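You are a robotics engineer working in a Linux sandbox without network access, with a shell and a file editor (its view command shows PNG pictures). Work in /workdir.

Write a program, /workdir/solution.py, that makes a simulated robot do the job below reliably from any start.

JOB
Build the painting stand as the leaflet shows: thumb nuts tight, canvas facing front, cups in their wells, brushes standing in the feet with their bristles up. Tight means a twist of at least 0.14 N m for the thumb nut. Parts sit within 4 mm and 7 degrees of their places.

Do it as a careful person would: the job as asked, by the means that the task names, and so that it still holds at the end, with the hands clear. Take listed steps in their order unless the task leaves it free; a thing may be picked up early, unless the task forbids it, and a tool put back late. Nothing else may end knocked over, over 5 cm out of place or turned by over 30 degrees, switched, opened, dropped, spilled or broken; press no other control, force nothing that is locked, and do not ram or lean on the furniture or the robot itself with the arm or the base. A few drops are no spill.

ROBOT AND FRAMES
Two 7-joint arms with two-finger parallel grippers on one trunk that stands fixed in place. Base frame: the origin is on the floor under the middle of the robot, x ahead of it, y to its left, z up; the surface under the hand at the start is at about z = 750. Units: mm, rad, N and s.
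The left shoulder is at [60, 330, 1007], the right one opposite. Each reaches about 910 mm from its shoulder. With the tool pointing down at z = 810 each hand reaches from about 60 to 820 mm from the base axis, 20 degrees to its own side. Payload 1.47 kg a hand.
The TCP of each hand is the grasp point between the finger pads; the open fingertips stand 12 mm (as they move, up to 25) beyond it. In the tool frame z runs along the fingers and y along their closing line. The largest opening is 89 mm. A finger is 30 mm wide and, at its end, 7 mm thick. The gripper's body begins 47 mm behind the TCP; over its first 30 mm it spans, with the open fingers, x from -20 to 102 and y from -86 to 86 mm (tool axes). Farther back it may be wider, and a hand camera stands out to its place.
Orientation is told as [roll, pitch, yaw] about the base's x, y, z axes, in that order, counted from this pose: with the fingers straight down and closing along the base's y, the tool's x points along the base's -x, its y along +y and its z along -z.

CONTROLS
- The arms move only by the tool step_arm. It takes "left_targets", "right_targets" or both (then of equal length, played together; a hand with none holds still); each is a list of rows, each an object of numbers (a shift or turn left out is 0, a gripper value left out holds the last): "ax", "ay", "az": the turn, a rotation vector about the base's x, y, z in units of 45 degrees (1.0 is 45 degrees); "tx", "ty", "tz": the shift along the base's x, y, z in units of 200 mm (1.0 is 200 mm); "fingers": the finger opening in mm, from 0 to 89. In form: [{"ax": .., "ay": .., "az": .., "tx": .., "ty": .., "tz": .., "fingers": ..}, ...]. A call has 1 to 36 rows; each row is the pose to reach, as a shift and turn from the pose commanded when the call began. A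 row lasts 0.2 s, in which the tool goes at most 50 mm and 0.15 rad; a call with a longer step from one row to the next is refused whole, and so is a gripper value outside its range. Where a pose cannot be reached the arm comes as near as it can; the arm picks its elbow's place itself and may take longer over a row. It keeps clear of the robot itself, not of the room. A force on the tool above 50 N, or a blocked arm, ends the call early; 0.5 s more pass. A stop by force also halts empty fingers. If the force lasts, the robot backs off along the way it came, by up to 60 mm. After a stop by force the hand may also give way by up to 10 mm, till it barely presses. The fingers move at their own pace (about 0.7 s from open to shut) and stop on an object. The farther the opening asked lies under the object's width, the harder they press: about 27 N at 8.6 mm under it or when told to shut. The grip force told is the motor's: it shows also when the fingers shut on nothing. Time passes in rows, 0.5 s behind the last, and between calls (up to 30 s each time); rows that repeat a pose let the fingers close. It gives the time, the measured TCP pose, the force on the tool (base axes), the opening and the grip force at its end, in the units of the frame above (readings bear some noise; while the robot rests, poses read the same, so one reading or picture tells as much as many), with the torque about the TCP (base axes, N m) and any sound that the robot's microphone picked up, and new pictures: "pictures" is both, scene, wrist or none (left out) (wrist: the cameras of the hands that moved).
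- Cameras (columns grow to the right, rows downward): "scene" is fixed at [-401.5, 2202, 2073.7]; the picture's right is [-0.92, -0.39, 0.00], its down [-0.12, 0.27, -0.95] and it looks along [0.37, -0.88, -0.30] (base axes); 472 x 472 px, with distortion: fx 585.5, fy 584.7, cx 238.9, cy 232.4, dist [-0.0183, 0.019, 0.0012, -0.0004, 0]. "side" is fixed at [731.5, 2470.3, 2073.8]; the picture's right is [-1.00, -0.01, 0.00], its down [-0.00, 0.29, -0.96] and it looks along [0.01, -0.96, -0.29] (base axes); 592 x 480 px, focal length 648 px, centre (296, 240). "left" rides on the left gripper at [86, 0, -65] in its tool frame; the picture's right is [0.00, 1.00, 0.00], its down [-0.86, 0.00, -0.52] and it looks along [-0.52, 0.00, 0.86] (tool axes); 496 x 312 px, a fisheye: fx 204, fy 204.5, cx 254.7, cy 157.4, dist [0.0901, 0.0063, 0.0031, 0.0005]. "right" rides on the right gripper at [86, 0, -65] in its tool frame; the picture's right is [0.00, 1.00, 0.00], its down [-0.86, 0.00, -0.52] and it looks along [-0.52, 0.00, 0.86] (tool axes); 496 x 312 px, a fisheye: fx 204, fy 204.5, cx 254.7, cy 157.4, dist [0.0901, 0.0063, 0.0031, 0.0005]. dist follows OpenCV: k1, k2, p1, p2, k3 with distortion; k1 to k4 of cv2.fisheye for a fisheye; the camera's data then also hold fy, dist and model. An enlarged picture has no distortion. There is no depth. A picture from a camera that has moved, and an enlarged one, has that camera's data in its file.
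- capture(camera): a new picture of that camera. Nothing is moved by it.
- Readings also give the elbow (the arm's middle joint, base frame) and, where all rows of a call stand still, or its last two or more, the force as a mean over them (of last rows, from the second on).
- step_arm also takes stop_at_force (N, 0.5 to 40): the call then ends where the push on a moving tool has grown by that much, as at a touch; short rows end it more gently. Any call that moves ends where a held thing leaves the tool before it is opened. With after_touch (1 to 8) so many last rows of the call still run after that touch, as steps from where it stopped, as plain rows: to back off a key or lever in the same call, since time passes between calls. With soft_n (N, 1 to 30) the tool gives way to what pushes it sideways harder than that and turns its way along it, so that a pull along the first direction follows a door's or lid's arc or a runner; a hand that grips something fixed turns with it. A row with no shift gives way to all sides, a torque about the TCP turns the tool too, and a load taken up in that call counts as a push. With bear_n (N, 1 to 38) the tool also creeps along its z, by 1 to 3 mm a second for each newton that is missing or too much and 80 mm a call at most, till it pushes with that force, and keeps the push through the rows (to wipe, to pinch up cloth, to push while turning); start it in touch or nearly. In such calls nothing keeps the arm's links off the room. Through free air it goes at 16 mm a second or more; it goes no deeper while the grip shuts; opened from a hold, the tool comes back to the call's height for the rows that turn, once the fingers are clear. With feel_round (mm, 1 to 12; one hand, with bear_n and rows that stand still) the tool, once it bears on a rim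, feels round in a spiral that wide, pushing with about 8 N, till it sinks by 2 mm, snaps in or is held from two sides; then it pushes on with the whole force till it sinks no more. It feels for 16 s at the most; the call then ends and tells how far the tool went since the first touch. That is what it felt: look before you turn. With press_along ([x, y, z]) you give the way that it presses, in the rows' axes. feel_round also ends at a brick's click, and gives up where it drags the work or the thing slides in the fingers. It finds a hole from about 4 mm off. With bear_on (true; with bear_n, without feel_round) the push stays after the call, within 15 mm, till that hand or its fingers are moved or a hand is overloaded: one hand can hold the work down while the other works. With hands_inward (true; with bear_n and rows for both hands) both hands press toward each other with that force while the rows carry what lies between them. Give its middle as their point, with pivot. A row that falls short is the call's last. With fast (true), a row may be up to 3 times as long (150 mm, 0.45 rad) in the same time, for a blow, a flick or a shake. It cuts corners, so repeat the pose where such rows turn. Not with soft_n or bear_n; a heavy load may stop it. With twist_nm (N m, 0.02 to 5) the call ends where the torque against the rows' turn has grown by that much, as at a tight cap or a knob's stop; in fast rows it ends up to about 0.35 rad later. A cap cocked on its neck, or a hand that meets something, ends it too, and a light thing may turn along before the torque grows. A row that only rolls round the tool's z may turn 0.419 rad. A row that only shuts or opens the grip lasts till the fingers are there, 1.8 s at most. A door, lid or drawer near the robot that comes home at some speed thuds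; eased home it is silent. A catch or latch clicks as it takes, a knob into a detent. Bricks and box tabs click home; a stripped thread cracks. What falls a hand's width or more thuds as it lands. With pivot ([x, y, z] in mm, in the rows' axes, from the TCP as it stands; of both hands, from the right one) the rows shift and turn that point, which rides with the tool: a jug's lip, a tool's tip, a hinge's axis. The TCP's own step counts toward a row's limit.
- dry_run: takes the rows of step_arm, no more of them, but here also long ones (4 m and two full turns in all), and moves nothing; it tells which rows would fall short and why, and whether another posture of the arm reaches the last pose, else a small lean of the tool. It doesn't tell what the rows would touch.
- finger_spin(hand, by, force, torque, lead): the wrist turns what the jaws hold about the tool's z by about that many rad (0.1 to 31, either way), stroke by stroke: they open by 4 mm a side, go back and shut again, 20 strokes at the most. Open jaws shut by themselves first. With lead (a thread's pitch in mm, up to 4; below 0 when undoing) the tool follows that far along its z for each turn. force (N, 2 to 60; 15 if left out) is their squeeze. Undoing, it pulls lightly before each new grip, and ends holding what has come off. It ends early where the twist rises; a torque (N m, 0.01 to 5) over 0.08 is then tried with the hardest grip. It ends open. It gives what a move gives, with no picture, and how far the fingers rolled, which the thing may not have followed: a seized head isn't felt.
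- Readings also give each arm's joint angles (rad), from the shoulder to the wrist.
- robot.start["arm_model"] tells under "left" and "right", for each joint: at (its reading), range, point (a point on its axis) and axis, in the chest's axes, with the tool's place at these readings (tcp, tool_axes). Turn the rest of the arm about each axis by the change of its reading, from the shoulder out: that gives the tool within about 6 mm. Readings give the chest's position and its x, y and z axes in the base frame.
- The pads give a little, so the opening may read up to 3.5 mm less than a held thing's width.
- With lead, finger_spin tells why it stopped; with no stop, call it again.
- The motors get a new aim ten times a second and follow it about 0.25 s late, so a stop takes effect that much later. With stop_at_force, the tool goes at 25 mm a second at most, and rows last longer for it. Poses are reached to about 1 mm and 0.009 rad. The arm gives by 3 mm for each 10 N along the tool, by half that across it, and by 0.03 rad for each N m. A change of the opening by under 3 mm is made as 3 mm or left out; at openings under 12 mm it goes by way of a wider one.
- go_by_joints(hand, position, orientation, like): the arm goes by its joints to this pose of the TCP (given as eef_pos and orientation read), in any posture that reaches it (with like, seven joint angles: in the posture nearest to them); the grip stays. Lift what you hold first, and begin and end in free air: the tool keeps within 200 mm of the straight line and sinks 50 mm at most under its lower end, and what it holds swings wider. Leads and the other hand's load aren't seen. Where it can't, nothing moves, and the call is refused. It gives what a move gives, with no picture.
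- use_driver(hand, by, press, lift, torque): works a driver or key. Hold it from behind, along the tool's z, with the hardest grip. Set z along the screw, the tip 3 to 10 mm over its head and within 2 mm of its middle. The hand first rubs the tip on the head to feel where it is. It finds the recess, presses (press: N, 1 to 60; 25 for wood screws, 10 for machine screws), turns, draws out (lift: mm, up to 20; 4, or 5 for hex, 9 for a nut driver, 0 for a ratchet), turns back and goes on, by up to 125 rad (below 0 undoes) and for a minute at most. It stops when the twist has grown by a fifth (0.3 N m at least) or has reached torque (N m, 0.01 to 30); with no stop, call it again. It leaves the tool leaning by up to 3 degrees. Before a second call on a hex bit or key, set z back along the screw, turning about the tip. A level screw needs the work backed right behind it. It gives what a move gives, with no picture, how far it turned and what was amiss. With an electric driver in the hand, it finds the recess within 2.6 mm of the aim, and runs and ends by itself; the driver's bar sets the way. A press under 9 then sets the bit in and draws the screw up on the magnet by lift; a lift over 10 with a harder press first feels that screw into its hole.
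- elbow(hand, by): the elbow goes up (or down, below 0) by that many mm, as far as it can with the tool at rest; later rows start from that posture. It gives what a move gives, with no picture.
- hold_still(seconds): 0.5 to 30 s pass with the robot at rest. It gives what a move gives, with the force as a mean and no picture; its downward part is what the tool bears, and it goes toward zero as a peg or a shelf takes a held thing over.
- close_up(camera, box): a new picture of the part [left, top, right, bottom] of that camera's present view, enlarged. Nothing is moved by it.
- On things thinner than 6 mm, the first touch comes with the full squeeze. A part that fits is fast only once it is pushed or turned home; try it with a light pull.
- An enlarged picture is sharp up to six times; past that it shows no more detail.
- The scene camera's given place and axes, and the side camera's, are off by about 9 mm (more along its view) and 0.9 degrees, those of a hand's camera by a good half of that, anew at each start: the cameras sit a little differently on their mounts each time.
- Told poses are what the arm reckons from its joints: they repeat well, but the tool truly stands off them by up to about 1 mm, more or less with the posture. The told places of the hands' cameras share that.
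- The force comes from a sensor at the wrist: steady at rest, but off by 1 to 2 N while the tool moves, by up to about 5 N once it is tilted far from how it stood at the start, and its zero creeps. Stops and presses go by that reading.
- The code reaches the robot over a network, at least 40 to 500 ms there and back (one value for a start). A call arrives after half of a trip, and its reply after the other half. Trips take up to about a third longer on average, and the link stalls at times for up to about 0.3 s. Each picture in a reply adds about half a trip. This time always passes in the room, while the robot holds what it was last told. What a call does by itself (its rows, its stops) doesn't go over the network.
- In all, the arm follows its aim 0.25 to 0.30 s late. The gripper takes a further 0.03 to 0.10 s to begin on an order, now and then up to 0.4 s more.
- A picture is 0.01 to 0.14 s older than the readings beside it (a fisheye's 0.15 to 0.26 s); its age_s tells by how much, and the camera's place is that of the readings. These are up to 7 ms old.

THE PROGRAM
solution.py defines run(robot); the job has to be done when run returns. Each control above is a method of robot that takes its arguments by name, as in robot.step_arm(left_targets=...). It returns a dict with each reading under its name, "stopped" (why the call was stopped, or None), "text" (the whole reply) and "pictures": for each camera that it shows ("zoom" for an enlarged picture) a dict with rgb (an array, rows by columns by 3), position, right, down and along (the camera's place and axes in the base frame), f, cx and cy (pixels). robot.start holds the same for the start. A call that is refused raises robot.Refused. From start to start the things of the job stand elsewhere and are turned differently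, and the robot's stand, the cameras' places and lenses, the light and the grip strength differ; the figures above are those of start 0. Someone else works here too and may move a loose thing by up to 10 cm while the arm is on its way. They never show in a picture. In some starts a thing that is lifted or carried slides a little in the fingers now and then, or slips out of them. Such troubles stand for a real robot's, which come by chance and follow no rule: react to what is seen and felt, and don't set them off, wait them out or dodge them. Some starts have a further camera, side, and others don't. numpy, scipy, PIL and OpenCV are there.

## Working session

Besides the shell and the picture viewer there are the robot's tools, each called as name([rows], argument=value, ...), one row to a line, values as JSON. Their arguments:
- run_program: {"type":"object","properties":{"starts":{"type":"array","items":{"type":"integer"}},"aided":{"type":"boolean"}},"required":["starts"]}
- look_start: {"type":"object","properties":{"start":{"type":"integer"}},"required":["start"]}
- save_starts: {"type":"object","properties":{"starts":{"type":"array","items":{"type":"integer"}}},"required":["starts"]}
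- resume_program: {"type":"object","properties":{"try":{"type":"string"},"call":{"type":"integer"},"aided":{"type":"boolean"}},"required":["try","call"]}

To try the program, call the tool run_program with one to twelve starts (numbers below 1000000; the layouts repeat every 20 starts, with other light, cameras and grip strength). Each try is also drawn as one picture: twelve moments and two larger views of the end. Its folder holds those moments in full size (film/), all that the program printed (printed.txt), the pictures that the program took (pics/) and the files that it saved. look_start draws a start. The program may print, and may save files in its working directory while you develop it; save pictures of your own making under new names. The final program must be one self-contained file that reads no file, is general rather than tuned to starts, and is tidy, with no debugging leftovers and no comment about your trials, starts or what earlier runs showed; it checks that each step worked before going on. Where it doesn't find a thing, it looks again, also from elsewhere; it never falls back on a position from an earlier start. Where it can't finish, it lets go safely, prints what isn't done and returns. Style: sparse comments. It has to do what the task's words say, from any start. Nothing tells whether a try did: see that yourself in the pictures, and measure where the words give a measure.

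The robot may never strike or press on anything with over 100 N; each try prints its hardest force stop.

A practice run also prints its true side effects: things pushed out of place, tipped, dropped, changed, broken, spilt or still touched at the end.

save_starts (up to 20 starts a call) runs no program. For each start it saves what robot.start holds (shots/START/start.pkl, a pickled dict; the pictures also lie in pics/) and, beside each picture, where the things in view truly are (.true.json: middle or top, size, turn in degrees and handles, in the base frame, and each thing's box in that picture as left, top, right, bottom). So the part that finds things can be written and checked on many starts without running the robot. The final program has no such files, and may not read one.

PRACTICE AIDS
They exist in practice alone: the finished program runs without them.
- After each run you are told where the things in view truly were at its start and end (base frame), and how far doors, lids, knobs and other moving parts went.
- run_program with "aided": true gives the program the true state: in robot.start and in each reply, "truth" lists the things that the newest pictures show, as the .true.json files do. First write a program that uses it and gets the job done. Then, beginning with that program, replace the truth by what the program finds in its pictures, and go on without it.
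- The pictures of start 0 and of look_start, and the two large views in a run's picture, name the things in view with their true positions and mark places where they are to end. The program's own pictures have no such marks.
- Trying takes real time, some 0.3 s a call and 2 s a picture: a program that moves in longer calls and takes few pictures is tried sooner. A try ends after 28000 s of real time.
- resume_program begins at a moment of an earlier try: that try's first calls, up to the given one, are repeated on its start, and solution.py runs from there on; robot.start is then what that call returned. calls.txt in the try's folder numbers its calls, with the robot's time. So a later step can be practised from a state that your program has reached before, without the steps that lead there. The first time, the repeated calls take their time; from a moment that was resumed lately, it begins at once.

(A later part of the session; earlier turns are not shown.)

```bash
cd /workdir; wc -l src/*.py dev.py build.py; cat src/00_head.py src/10_shape.py src/15_kinds.py
```

```text
   154 src/00_head.py
   113 src/10_shape.py
   130 src/15_kinds.py
    25 src/20_paint.py
   210 src/30_fit.py
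   253 src/35_find.py
   140 src/40_kin.py
   123 src/45_arm.py
   361 src/50_plan.py
   223 src/60_look.py
   261 src/70_act.py
   267 src/80_job.py
    65 dev.py
     9 build.py
  2334 total
"""Builds the painting stand of the leaflet with two arms and their hand cameras.

Lengths are in mm, angles in rad, forces in N. A pose is a 4 x 4 matrix in the base frame.
"""
import contextlib
import copy
import functools
import itertools

import cv2
import numpy as np
from scipy.sparse.csgraph import dijkstra
from scipy.spatial.transform import Rotation

HANDS = ('left', 'right')
X, Y, Z = np.eye(3)
DEG = np.pi / 180


# ---------------------------------------------------------------- geometry

def turn(vector):
    return cv2.Rodrigues(np.asarray(vector, float))[0]


def turn_of(R):
    return Rotation.from_matrix(R[:3, :3]).as_rotvec()


def pose(p=(0, 0, 0), R=None):
    T = np.eye(4)
    T[:3, 3] = p
    if R is not None:
        T[:3, :3] = R
    return T


def spin(vector):
    return pose(R=turn(vector))


def inv(T):
    return pose(-T[:3, :3].T @ T[:3, 3], T[:3, :3].T)


def apply(T, points):
    return np.asarray(points, float) @ T[:3, :3].T + T[:3, 3]


def nudged(T, twist):
    """T shifted and turned about its own origin, both in base axes."""
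    return pose(T[:3, 3] + twist[:3], turn(twist[3:]) @ T[:3, :3])


def twist_between(A, B):
    return np.r_[B[:3, 3] - A[:3, 3], turn_of(B[:3, :3] @ A[:3, :3].T)]


def norm(v):
    return np.linalg.norm(v, axis=-1)


def unit(v):
    v = np.asarray(v, float)
    return v / (norm(v)[..., None] + 1e-12)


def cross(a, b):
    return a[..., [1, 2, 0]] * b[..., [2, 0, 1]] - a[..., [2, 0, 1]] * b[..., [1, 2, 0]]


def angle(a, b):
    return np.arccos(np.clip(np.sum(unit(a) * unit(b), axis=-1), -1, 1))


CORNERS = np.array(list(itertools.product((-1., 1.), repeat=3)))


class Boxes:
    """A set of oriented boxes."""

    def __init__(self, centre=(), half=(), axes=None):
        self.centre = np.asarray(centre, float).reshape(-1, 3)
        self.half = np.asarray(half, float).reshape(-1, 3)
        self.axes = np.tile(np.eye(3), (len(self.half), 1, 1)) if axes is None else np.asarray(axes)

    @staticmethod
    def spans(*spans):
        s = np.array(spans, float).reshape(-1, 3, 2)
        return Boxes(s.mean(2), np.abs(s[..., 1] - s[..., 0]) / 2)

    @staticmethod
    def join(sets):
        sets = [Boxes()] + list(sets)
        return Boxes(*(np.concatenate([getattr(s, k) for s in sets]) for k in ('centre', 'half', 'axes')))

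    def __len__(self):
        return len(self.half)

    def __add__(self, other):
        return Boxes.join([self, other])

    def __getitem__(self, which):
        return Boxes(self.centre[which], self.half[which], self.axes[which].reshape(-1, 3, 3))

    def at(self, T):
        return Boxes(apply(T, self.centre), self.half, T[:3, :3] @ self.axes)

    def grown(self, by):
        return Boxes(self.centre, np.maximum(self.half + by, 0.01), self.axes)

    def corners(self):
        return (self.centre[:, None] + (CORNERS * self.half[:, None]) @ self.axes.transpose(0, 2, 1)).reshape(-1, 3)

    def distance(self, points):
        """From each point to each box."""
        local = (np.asarray(points)[None] - self.centre[:, None]) @ self.axes
        return norm(np.maximum(np.abs(local) - self.half[:, None], 0)).T

    def hides(self, points, eye):
        if not len(self) or not len(points):
            return np.zeros(len(points), bool)
        start = (points[None] - self.centre[:, None]) @ self.axes
        ray = (eye - points)[None] @ self.axes
        ray[np.abs(ray) < 1e-9] = 1e-9
        a, b = (-self.half[:, None] - start) / ray, (self.half[:, None] - start) / ray
        enter, leave = np.minimum(a, b).max(2), np.maximum(a, b).min(2)
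        return ((leave > np.maximum(enter, 0)) & (enter < 1)).any(0)

    def gaps(self, other, limit=40.0):
        """Per box, a lower bound of its distance to the other set; below 0 where they overlap."""
        out = np.full(len(self), limit)
        if not len(self) or not len(other):
            return out
        i, j = np.nonzero(other.distance(self.centre) - norm(self.half)[:, None] < limit)
        if not len(i):
            return out
        A, a, b = self.axes[i].transpose(0, 2, 1), self.half[i], other.half[j]
        R = A @ other.axes[j]
        t = np.einsum('nij,nj->ni', A, other.centre[j] - self.centre[i])
        M = np.abs(R)
        gap = np.maximum((np.abs(t) - a - np.einsum('nij,nj->ni', M, b)).max(1),
                         (np.abs(np.einsum('ni,nij->nj', t, R)) - b - np.einsum('ni,nij->nj', a, M)).max(1))
        p, q = [1, 2, 0], [2, 0, 1]
        across = (np.abs(t[:, q, None] * R[:, p] - t[:, p, None] * R[:, q])
                  - a[:, p, None] * M[:, q] - a[:, q, None] * M[:, p]
                  - b[:, None, p] * M[:, :, q] - b[:, None, q] * M[:, :, p])
        length = np.sqrt(np.maximum(1 - R ** 2, 1e-12))
        gap = np.maximum(gap, np.where(length > 0.05, across / length, -1e9).max((1, 2)))
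        np.minimum.at(out, i, gap)
        return out

    def gap(self, other, limit=40.0):
        return self.gaps(other, limit).min(initial=limit)


# ---------------------------------------------------------------- shapes

BEVEL = 0.5


class Shape:
    """What a part fills (boxes) and shows (edges), in its own frame."""

    def __init__(self, paint, step=2.5):
        self.paint, self.step = paint, step
        self.solid = Boxes()
        self.opaque = Boxes()
        self.rows = []
        self.tubes = []

    def fill(self, *spans):
        self.solid += Boxes.spans(*spans)
        self.opaque += Boxes.spans(*spans).grown(-0.15)
        return self

    def edge(self, a, b, n1, n2, depth, hole=False, count=None):
        a, b = np.array(a, float), np.array(b, float)
        length = norm(b - a)
        count = count or int(np.clip(round(length / self.step), 5, 48))
        margin = min(1.0, 0.2 * length) / length
        weight = 1.5 if hole else np.sqrt(length / count / self.step)
        for t in np.linspace(margin, 1 - margin, count):
            self.rows.append(np.r_[a + t * (b - a), (b - a) / length, n1, n2, depth, hole, weight])

    def prism(self, outline, axis, low, high, sides=True):
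        """Edges of a counter-clockwise outline drawn out along an axis."""
        u, v, w = np.roll(np.eye(3), -axis - 1, 0)
        points = [a * u + b * v for a, b in outline]
        for before, a, b in zip(points[-1:] + points, points, points[1:] + points[:1]):
            normal, previous = unit(cross(b - a, w)), unit(cross(a - before, w))
            for level, cap in ((low, -w), (high, w)):
                self.edge(a + level * w, b + level * w, cap, normal, high - low)
            if sides and cross(previous, normal) @ w > 0:
                self.edge(a + low * w, a + high * w, previous, normal, min(norm(b - a), norm(a - before)))
        return self

    def slab(self, x, y, z):
        self.prism([(x[0], y[0]), (x[1], y[0]), (x[1], y[1]), (x[0], y[1])], 2, *z)
        return self.fill((x, y, z))

    def slot(self, x, y, size, *levels):
        """Rims of a rectangular hole; a level is (z, the side that the face looks to)."""
        a, b = size[0] / 2, size[1] / 2
        for z, side in levels:
            for s in (-1, 1):
                self.edge((x + s * a, y - b, z), (x + s * a, y + b, z), side * Z, -s * X, 99, True)
                self.edge((x - a, y + s * b, z), (x + a, y + s * b, z), side * Z, -s * Y, 99, True)
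        return self

    def ring(self, x, y, radius, *levels, hole=True, depth=99, count=20):
        for z, side in levels:
            for t in np.arange(count) * 2 * np.pi / count:
                out = np.array([np.cos(t), np.sin(t), 0])
                self.rows.append(np.r_[np.array([x, y, z]) + radius * out, cross(Z, out), side * Z,
                                       -out if hole else out, depth, hole, 1.5 if hole else 1.0])
        return self

    def tube(self, low, high, radius, top=None, painted=True):
        self.tubes.append((low, high, radius, radius if top is None else top, painted))
        return self

    def done(self):
        self.table = np.array(self.rows).reshape(-1, 15)
        corners = self.solid.corners()
        self.low, self.high = corners.min(0), corners.max(0)
        points = np.random.default_rng(0).uniform(self.low, self.high, (400, 3))
        self.core = points[self.opaque.distance(points).min(1) == 0][:80]
        return self

    def scaled(self, scale):
        shape = copy.copy(self)
        shape.table = np.c_[self.table[:, :3] * scale, self.table[:, 3:]]
        shape.opaque = Boxes(self.opaque.centre * scale, self.opaque.half * scale)
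        return shape

    def seen_from(self, eye, focal):
        """Edge points facing the eye: places, tangents, outward sides, weights, and
        kinds (0 outline, 1 crease, 2 rim of a hole, 3 outline of another colour)."""
        t = self.table
        way = eye - t[:, :3]
        far = norm(way)
        f1, f2 = (way * t[:, 6:9]).sum(1) / far, (way * t[:, 9:12]).sum(1) / far
        hole = t[:, 13] > 0
        crease = (np.minimum(f1, f2) > 0) & ~hole
        narrow = np.minimum(f1, f2) * t[:, 12] * focal / far < 5
        keep = np.where(hole, f1 > 0.15, (np.maximum(f1, f2) > 0) & ~(crease & narrow))
        kind = np.where(hole, 2, crease * 1)
        out = t[:, 6:9] + t[:, 9:12]
        graze = unit(cross(way, t[:, 3:6]))
        graze = np.where(crease[:, None], unit(out), graze * np.sign((graze * out).sum(1))[:, None])
        P = t[:, :3] + BEVEL * (graze - out) * ~hole[:, None]
        parts = [(P[keep], t[keep, 3:6], out[keep], t[keep, 14], kind[keep])]
        reach = np.hypot(eye[0], eye[1])
        for low, high, r0, r1, painted in self.tubes:
            if reach > 1.5 * r0:
                s = np.linspace(0.08, 0.92, int(np.clip((high - low) / self.step * 1.5, 4, 30)))
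                for side in (-1, 1):
                    t = np.arctan2(eye[1], eye[0]) + side * np.arccos(r0 / reach)
                    out = np.array([np.cos(t), np.sin(t), 0])
                    a, b = r0 * out + low * Z, r1 * out + high * Z
                    ones = np.ones((len(s), 1))
                    parts.append((a + s[:, None] * (b - a), ones * unit(b - a), ones * out, ones[:, 0],
                                  np.full(len(s), 0 if painted else 3)))
        P, tangent, out, weight, kind = (np.concatenate(c) for c in zip(*parts))
        keep = ~self.opaque.hides(P + 0.4 * out, eye)
        return P[keep], tangent[keep], out[keep], weight[keep], kind[keep]


def rotations(axis, count, flip=None):
    turns = [spin(axis * 2 * np.pi * k / count) for k in range(count)]
    return turns + ([T @ spin(flip * np.pi) for T in turns] if flip is not None else [])


class Kind(Shape):
    """A part of the kit. Its frame lies as the stand's does once it is built in:
    x to the back, y to the left, z up."""

    def __init__(self, name, paint, grams, turns=(np.eye(4),), rests=(Z,), step=2.5):
        super().__init__(paint, step)
        self.name, self.weight, self.turns, self.rests = name, grams / 102, list(turns), rests
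        self.pinches, self.props = [], Boxes()
        self.round = len(self.turns) >= 12
        self.handle, self.upright, self.play = np.zeros(3), 0.0, (0.3, 0.3, 0.3, 0.003, 0.003, 0.005)
        self.heart, self.aside, self.perch = np.zeros(3), np.zeros(3), 0.0

    def fancy(self, grasps, middles):
        """What speaks against these grasps for building it in."""
        coaxial = (1 + grasps[..., 2, 2]) * 50 + norm(grasps[..., :2, 3])
        return norm(middles - self.handle) / 35 + self.upright * coaxial

    def way(self, T):
        """The level direction in which it is longest at this pose."""
        return unit(T[:3, np.argmax((self.high - self.low) * norm(T[:2, :3].T))] * (1, 1, 0))

    def props_at(self, T):
        way = self.way(T)
        return self.props.at(pose(T[:3, 3], np.c_[way, cross(Z, way), Z]))

    def pinch(self, axis, *faces):
        """The fingers may close along this axis on these spans."""
        self.pinches.append((axis, Boxes.spans(*faces)))
        return self

    def bar(self, x, y, z, *axes):
        for axis in axes:
            self.pinch(axis, (x, y, z))
        return self.slab(x, y, z)

    def disc(self, radius, low, high):
        for a in (0, 30 * DEG, 60 * DEG):
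            self.solid += Boxes([(0, 0, (low + high) / 2)], [(radius, 0.27 * radius, (high - low) / 2)]).at(spin(a * Z))
            self.solid += Boxes([(0, 0, (low + high) / 2)], [(0.27 * radius, radius, (high - low) / 2)]).at(spin(a * Z))
        for a in (0, 45 * DEG):
            self.opaque += Boxes([(0, 0, (low + high) / 2)], [(0.7 * radius, 0.7 * radius, (high - low) / 2 - 0.1)]).at(spin(a * Z))
        return self


POST_Y, FOOT_Y, WELL_Y, BRUSH_X, BEAM_TOP, SHOULDER, GROOVE = 66.0, 100.0, 102.0, -64.0, 32.0, 89.0, -1.0


def kit():
    both = (-1, 1)
    beam = Kind('beam', 'beech', 200)
    a, b = FOOT_Y - 9.3, FOOT_Y + 9.3
    beam.prism([(-120, 0), (120, 0), (120, 32), (b, 32), (b, 12), (a, 12), (a, 32), (-a, 32), (-a, 12), (-b, 12),
                (-b, 32), (-120, 32)], 0, -24, 24)
    beam.fill(*[((-24, 24), y, (0, 32)) for y in ((-a, a), (b, 120), (-120, -b))], ((-24, 24), (-120, 120), (0, 12)))
    beam.slot(0, 0, (8.5, 20.5), (32, 1))

    post = Kind('post', 'beech', 22, rotations(Z, 4), (X,)).bar((-6, 6), (-6, 6), (-111, SHOULDER), 0)
    post.tube(SHOULDER, 111, 3, painted=False).ring(0, 0, 3, (111, 1), hole=False, count=12)
    post.solid += Boxes.spans(((-3, 3), (-3, 3), (SHOULDER, 111)))
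    post.opaque += Boxes.spans(((-2.1, 2.1), (-2.1, 2.1), (SHOULDER, 110.8)))

    foot = Kind('foot', 'beech', 42, rests=(Z, Y, X))
    foot.prism([(-13, -80), (13, -80), (13, 80), (-13, 80), (-13, 24.4), (-0.7, 24.4), (-0.7, -24.4), (-13, -24.4)],
               1, -9, 9).ring(BRUSH_X, 0, 3.8, (13, 1))
    legs = [(x, (-9, 9), (-13, 13)) for x in ((-80, -24.4), (24.4, 80))]
    bridge = ((-24.4, 24.4), (-9, 9), (-0.7, 13))
    foot.fill(bridge, *legs).pinch(1, bridge, *legs).pinch(2, legs[0]).pinch(2, legs[1])

    block = Kind('block', 'walnut', 18, rotations(Z, 4, X), step=2.0).bar((-16, 16), (-16, 16), (-15, 15), 0, 2)
    block.slot(0, 0, (12.8, 12.8), (15, 1), (-15, -1))

    faces = ((7, 1), (-7, -1))
    ledge = Kind('ledge', 'beech', 100, rests=(Z, X)).bar((-27.5, 27.5), (-124, 124), (-7, 7), 0, 2)
    ledge.pinch(0, ((-27.5, -20), (-50, 50), (GROOVE + 1, 7)))
    ledge.solid = Boxes.spans(((-27.5, 27.5), (-124, 124), (-7, GROOVE)), ((-27.5, -20), (-76, 76), (-7, 7)),
                              ((-3, 27.5), (-76, 76), (-7, 7)), *[((-27.5, 27.5), (s * 76, s * 124), (-7, 7)) for s in both])
    ledge.slot(5.5, 0, (9.1, 21.1), *faces).slot(-11.5, 0, (17, 152), (7, 1))
    clamp = Kind('clamp', 'cherry', 70, rests=(Z, X)).bar((-24.5, 24.5), (-84, 84), (-7, 7), 0, 2)
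    clamp.slot(12.5, 0, (9, 21), *faces).slot(-4.5, 0, (17, 152), (-7, -1))
    rail = Kind('rail', 'beech', 30, rotations(Z, 2, X), (Z, X)).bar((-12, 12), (-84, 84), (-6, 6), 0, 2)
    rail.slot(0, 0, (9, 21), (6, 1), (-6, -1))
    for side in both:
        beam.slot(0, side * POST_Y, (12.1, 12.1), (32, 1))
        ledge.slot(5.5, side * POST_Y, (12.6, 12.6), *faces).ring(-0.5, side * WELL_Y, 15.4, (7, 1), count=32)
        clamp.slot(12.5, side * POST_Y, (12.6, 12.6), *faces)
        rail.ring(0, side * POST_Y, 3.6, (6, 1), (-6, -1))

    canvas = Kind('canvas', 'linen', 60, rests=(Z, X, Y), step=4).bar((-8, 8), (-75, 75), (-50, 50), 0)
    mast = Kind('mast', 'cherry', 25, rotations(Z, 2, X), (X, Y)).bar((-4, 4), (-10, 10), (-120, 120), 0, 1)

    washer = Kind('washer', 'steel', 8, rotations(Z, 24, X), step=1.5).disc(10, -2, 2)
    washer.ring(0, 0, 10, (2, 1), (-2, -1), hole=False, depth=4, count=32).ring(0, 0, 3.6, (2, 1), (-2, -1))
    washer.pinch(0, ((-10, 10), (-1, 1), (-2, 2)))

    nut = Kind('nut', 'brass', 45, rotations(Z, 12), (Z, X), 1.5).disc(13, -2, 7.5).disc(8, -7.5, -2)
    nut.prism([(13.5 * np.cos(t), 13.5 * np.sin(t)) for t in (np.arange(12) + 0.5) * 30 * DEG], 2, -2, 7.5, False)
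    nut.ring(0, 0, 3.2, (7.5, 1), (-7.5, -1)).ring(0, 0, 8, (-7.5, -1), hole=False, depth=5)
    nut.pinch(0, ((-13, 13), (-3, 3), (-2, 7.5)))

    cup = Kind('cup', 'steel', 10, rotations(Z, 24), (Z, X), 2.0).disc(15, -14, 14).tube(-14, 14, 15)
    cup.ring(0, 0, 15, (-14, -1), hole=False, count=32).ring(0, 0, 14.7, (14, 1), count=48)
    cup.pinch(0, ((-15, 15), (-1, 1), (-14, 14)))

    brush = Kind('brush', 'red', 6, rotations(Z, 24), (X,)).fill(((-3.6, 3.6), (-3.6, 3.6), (-65, 65)))
    brush.opaque = Boxes.spans(((-2.4, 2.4), (-2.4, 2.4), (-64, 48)))
    brush.tube(-63, 26, 3.6).tube(26, 48, 3.5, 2.8, False).ring(0, 0, 3.2, (-65, -1), hole=False, count=10)
    brush.pinch(0, ((-3.6, 3.6), (-1, 1), (-65, 26)))
    beam.play, post.play = (1.2, 1.2, 1.0, 0.003, 0.003, 0.003), (0.2, 0.2, 0.3, 0.0015, 0.0015, 0.006)
    canvas.play = brush.play = (0.8, 0.8, 0.4, 0.005, 0.015, 0.01)
    block.play = nut.play = washer.play = (0.4, 0.4, 0.4, 0.01, 0.01, 0.05)
    post.handle, brush.handle, nut.upright = -45 * Z, -15 * Z, 10.0
    canvas.props = Boxes.spans(*[((-41, 41), (s * 8.5, s * 15), (-50, -37)) for s in both])
    post.props = mast.props = Boxes.spans(*[((s * 64, s * 75), (-24, 24), (-13, -5)) for s in both])
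    brush.props = Boxes.spans(*[((s * 25, s * 35), (-9.5, 9.5), (-10, 3)) for s in both])
    washer.props = Boxes.spans(((-4, 4), (-4, 4), (-9, -2)))
    post.heart, brush.heart, canvas.aside = -11 * Z, -18 * Z, -16 * X
    post.perch = mast.perch = washer.perch = brush.perch = 7.0
    return {k.name: k.done() for k in (beam, post, foot, block, ledge, canvas, clamp, rail, mast, washer, nut, cup, brush)}


KIT = kit()
STOCK = [KIT[name] for name in ('ledge', 'clamp', 'canvas', 'mast', 'post', 'post', 'foot', 'foot', 'rail', 'block',
                                'block', 'brush', 'brush', 'nut', 'nut', 'cup', 'cup', 'washer', 'washer')]
```

```bash
cd /workdir; cat src/20_paint.py src/30_fit.py
```

```text
# Colours as log(R/G), log(G/B) under white light, and their spreads.
PAINTS = {'beech': (0.30, 0.43, 0.09, 0.16), 'cherry': (0.57, 0.52, 0.14, 0.2), 'walnut': (0.38, 0.24, 0.14, 0.15),
          'brass': (0.25, 1.0, 0.14, 0.4), 'red': (1.1, 0.0, 0.5, 0.3), 'steel': (0.0, 0.02, 0.15, 0.22),
          'linen': (0.03, 0.03, 0.13, 0.18)}


def chroma(rgb, tint):
    log = np.log(rgb + 4.0)
    return log[..., 0] - log[..., 1] - tint[0], log[..., 1] - log[..., 2] - tint[1]


def sky_blue(rgb, tint):
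    return np.clip((-0.07 - chroma(rgb, tint)[1]) / 0.12, 0, 1)


def likeness(rgb, paint, tint, spread=1.0):
    u, v = chroma(rgb, tint)
    u0, v0, du, dv = np.multiply(PAINTS[paint], (1, 1, spread, spread))
    if paint == 'linen':
        v = np.maximum(v, v0)
    burnt = np.clip((rgb[..., 0] - 235) / 15, 0, 1)
    u, v = np.maximum(u, burnt * u0), np.where(burnt > 0, np.maximum(v, np.minimum(v0, 0.5 * burnt * v0 + 2 * v)), v)
    return 1 / (1 + (((u - u0) / du) ** 2 + ((v - v0) / dv) ** 2) ** 2 / 4)


# ---------------------------------------------------------------- pictures and fitting

class Eye:
    """A hand camera: how it sits on its mount and how it tints."""

    def __init__(self):
        self.mount = np.eye(4)
        self.tint = np.zeros(2)


class Station:
    """One resting pose of a camera; sway is how far it stands off the told place."""

    def __init__(self, eye, told, blind):
        self.eye, self.told, self.blind = eye, told, blind
        self.sway, self.firm = np.zeros(6), False

    @property
    def T(self):
        return nudged(self.told @ self.eye.mount, self.sway)


def camera_pose(picture):
    u, _, v = np.linalg.svd(np.c_[picture['right'], picture['down'], picture['along']])
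    return pose(picture['position'], u @ v)


class View:
    def __init__(self, picture, station):
        self.station = station
        self.rgb = picture['rgb']
        self.f = np.array([picture['f'], picture.get('fy', picture['f'])])
        self.centre = np.array([picture['cx'], picture['cy']]) - 0.5
        self.bend = picture['dist'] if picture.get('model') == 'fisheye' else None

    def pixels(self, local):
        if self.bend is None:
            return self.centre + self.f * local[:, :2] / np.maximum(local[:, 2:], 1e-3)
        r = norm(local[:, :2]) + 1e-9
        t = np.arctan2(r, local[:, 2])
        t = t * np.polyval(np.r_[self.bend[::-1], 1], t * t)
        return self.centre + self.f * local[:, :2] * (t / r)[:, None]

    def project(self, points):
        return self.pixels(apply(inv(self.station.T), np.atleast_2d(points)))

    def inside(self, uv, margin=3):
        h, w = self.rgb.shape[:2]
        ok = (uv[:, 0] > margin) & (uv[:, 0] < w - 1 - margin) & (uv[:, 1] > margin) & (uv[:, 1] < h - 1 - margin)
        return ok if self.bend is None else ok & (norm(uv - self.centre) < 238)

    def sample(self, uv):
        uv = uv.astype(np.float32)
        return cv2.remap(self.rgb.astype(np.float32), uv[..., 0], uv[..., 1], cv2.INTER_LINEAR,
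                         borderMode=cv2.BORDER_REPLICATE)


class Body:
    """A shape at a pose, tied to places in the room or on other bodies: sigma holds mm along and rad about
    the given axes. The colour of a shaded one counts less."""

    def __init__(self, shape, T, sigma, axes=None, shaded=False):
        self.shape, self.T, self.ties, self.shaded = shape, T.copy(), [(None, T.copy())], shaded
        frame = np.kron(np.eye(2), np.eye(3) if axes is None else axes)
        self.info = frame @ np.diag(1 / np.square(np.array(sigma, float))) @ frame.T
        self.score = self.worth = self.count = self.lead = 0.0
        self.flat, self.traces = False, []


class Trace:
    """The edges of one body in one view, and the steps in the picture that lie near them."""

    def __init__(self, body, view, blind, reach):
        self.body, self.view = body, view
        eye = view.station.T[:3, 3]
        P, tangent, out, weight, kind = body.shape.seen_from(apply(inv(body.T), eye), view.f[0])
        world, R = apply(body.T, P), body.T[:3, :3]
        uv = view.project(world)
        along = (view.project(world + 0.1 * tangent @ R.T) - uv) * 10
        scale = view.f[0] / norm(world - eye)
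        keep = view.inside(uv, 4) & (norm(along) > 0.2 * scale)
        keep[keep] = ~blind.hides(world[keep] + 0.3 * out[keep] @ R.T, eye)
        self.P, self.weight, self.kind = P[keep], weight[keep], kind[keep]
        if not keep.any():
            return
        self.uv, along, self.scale = uv[keep], unit(along[keep]), scale[keep]
        self.normal = along[:, ::-1] * (1, -1)
        outward = view.project(world[keep] + 0.1 * out[keep] @ R.T) - self.uv
        self.normal[(outward * self.normal).sum(1) < 0] *= -1
        self.find_steps(along, int(np.clip(reach * np.median(self.scale), 3, 45)) + 4)

    def find_steps(self, along, reach):
        s = np.arange(-reach, reach + 1.0)
        line = self.uv[:, None] + s[None, :, None] * self.normal[:, None]
        wide = np.clip(0.3 * np.median(self.scale), 0.7, 2.0)
        strip = self.view.sample(np.concatenate([line + k * wide * along[:, None] for k in (-1, 0, 1)]))
        strip = cv2.GaussianBlur(strip.reshape(3, *line.shape[:2], 3).mean(0), (5, 1), 0.8)
        step = np.zeros_like(strip)
        step[:, 1:-1] = strip[:, 2:] - strip[:, :-2]
        grey = step.mean(2, keepdims=True)
        power = np.sqrt(grey[..., 0] ** 2 + 2 * ((step - grey) ** 2).sum(2)) / (strip.mean(2) + 50)
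        paint, tint = self.body.shape.paint, self.view.station.eye.tint
        inner = np.roll(likeness(strip, paint, tint, 1 + self.body.shaded), 3, 1)
        outer = np.roll(likeness(strip, paint, tint), -3, 1)
        kind = self.kind[:, None]
        suits = np.where(kind == 0, (0.1 + 0.9 * inner) * (1 - 0.6 * outer),
                         np.where(kind == 1, 0.1 + 0.5 * np.minimum(inner, outer),
                                  np.where(kind == 2, 0.1 + 0.9 * inner, 0.7)))
        a, b, c = np.roll(power, 1, 1), power, np.roll(power, -1, 1)
        merit = np.where((b > a) & (b >= c), b * b / (b * b + 0.06 ** 2) * suits, 0)
        merit[:, :3] = merit[:, -3:] = 0
        best = np.argsort(-merit, 1)[:, :4]
        self.merit = np.take_along_axis(merit, best, 1)
        self.offset = np.take_along_axis(s + 0.5 * (a - c) / np.minimum(a - 2 * b + c, -1e-9), best, 1)
        self.offset[self.merit == 0] = 1e3

    def misses(self):
        """How far each step lies from the edge as it now projects, and that edge's gradient."""
        C = self.view.station.T
        world = apply(self.body.T, self.P)
        local = apply(inv(C), world)
        at = (self.view.pixels(local) * self.normal).sum(1)
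        slope = np.stack([(self.view.pixels(local + 0.01 * e) * self.normal).sum(1) - at for e in (X, Y, Z)], 1)
        miss = self.offset - (at - (self.uv * self.normal).sum(1))[:, None]
        return miss, 100 * slope @ C[:3, :3].T, world


def springs(item, sway):
    """What keeps a body, a station or a camera in place: (body or None, stiffness, stretch, lever on that body)."""
    if isinstance(item, Station):
        yield None, np.diag((1e4 if item.firm else 1) / np.square(np.repeat(sway, 3))), item.sway, None
    elif isinstance(item, Eye):
        yield None, np.diag(1 / np.square(np.repeat((6, 0.012), 3))), twist_between(np.eye(4), item.mount), None
    else:
        for host, place in item.ties:
            frame = host.T if host else np.eye(4)
            yield host, item.info, twist_between(frame @ place, item.T), frame[:3, :3] @ place[:3, 3]


def fit(bodies, views, blind=Boxes(), reach=4.0, sway=None, mounts=False):
    """Moves the bodies (and, if asked, the cameras) till their edges lie on those in the views."""
    stations = list({id(v.station): v.station for v in views}.values())
    free = list(bodies) + (stations if sway else []) + (list({s.eye: 0 for s in stations}) if mounts else [])
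    slot = {id(item): slice(6 * i, 6 * i + 6) for i, item in enumerate(free)}
    stages = [reach]
    while stages[-1] > 0.6:
        stages.append(stages[-1] / 2.5)
    for stage in stages + [0.0]:
        traces = []
        for body in bodies:
            others = Boxes.join([blind] + [b.shape.opaque.at(b.T) for b in bodies if b is not body])
            traces += [Trace(body, v, others + v.station.blind, stage) for v in views]
        traces = [t for t in traces if len(t.P)]
        for share in (0.6, 0.4, 0.25):
            H, g = np.zeros((6 * len(free),) * 2), np.zeros(6 * len(free))
            for item in free:
                for host, info, off, lever in springs(item, sway):
                    J = np.zeros((6, len(g)))
                    J[:, slot[id(item)]] = np.eye(6)
                    if host:
                        J[:, slot[id(host)]] = np.kron([[0, 1], [0, 0]], np.cross(np.eye(3), lever)) - np.eye(6)
                    H += J.T @ info @ J
                    g -= J.T @ info @ off
            for t in traces:
                miss, slope, world = t.misses()
                sigma = np.maximum(share * stage * t.scale, 0.9)[:, None]
                odds = t.merit * np.exp(-0.5 * np.minimum((miss / sigma) ** 2, 60))
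                total = odds.sum(1) + 1e-12
                wanted = (odds * miss).sum(1) / total
                weight = t.weight * total / (total + 0.12) / (1 + (sigma[:, 0] / 1.5) ** 2)
                C = t.view.station.T
                # The last column stands for blur and rounding, which make a thing look a little fat or thin.
                J = np.c_[np.zeros((len(world), len(g))), t.kind != 1]
                J[:, slot[id(t.body)]] = np.c_[slope, cross(world - t.body.T[:3, 3], slope)]
                moved = -np.c_[slope, cross(world - C[:3, 3], slope)]
                if sway:
                    J[:, slot[id(t.view.station)]] = moved
                if mounts:
                    J[:, slot[id(t.view.station.eye)]] = moved @ np.kron(np.eye(2), t.view.station.told[:3, :3])
                N, pull = J.T @ (J * weight[:, None]), J.T @ (weight * wanted)
                fat = N[:-1, -1] / (N[-1, -1] + 1)
                H += N[:-1, :-1] - np.outer(fat, N[-1, :-1])
                g += pull[:-1] - fat * pull[-1]
            change = np.linalg.solve(H, g)
            for item in free:
                k = slot[id(item)]
                if isinstance(item, Body):
                    item.T = nudged(item.T, change[k])
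                elif isinstance(item, Station):
                    item.sway = item.sway + change[k]
                else:
                    item.mount = nudged(item.mount, change[k])
    for body in bodies:
        rate(body, [t for t in traces if t.body is body])
    return traces


def rate(body, traces):
    """score: the share of its edges that the pictures bear out; worth: by how much those outweigh the rest."""
    body.score = body.worth = body.count = 0.0
    if traces:
        met = np.concatenate([np.minimum(2.5 * (t.merit * (np.abs(t.misses()[0]) < np.maximum(1.3, 0.25 * t.scale)[:, None]))
                                         .max(1), 1) for t in traces])
        kind, weight = np.concatenate([t.kind for t in traces]), np.concatenate([t.weight for t in traces])
        weight = weight * np.where(kind == 1, 0.25, 1)
        body.count = weight.sum()
        body.score = (met * weight).sum() / (body.count + 3)
        body.worth = ((met - 0.55) * weight).sum()
```

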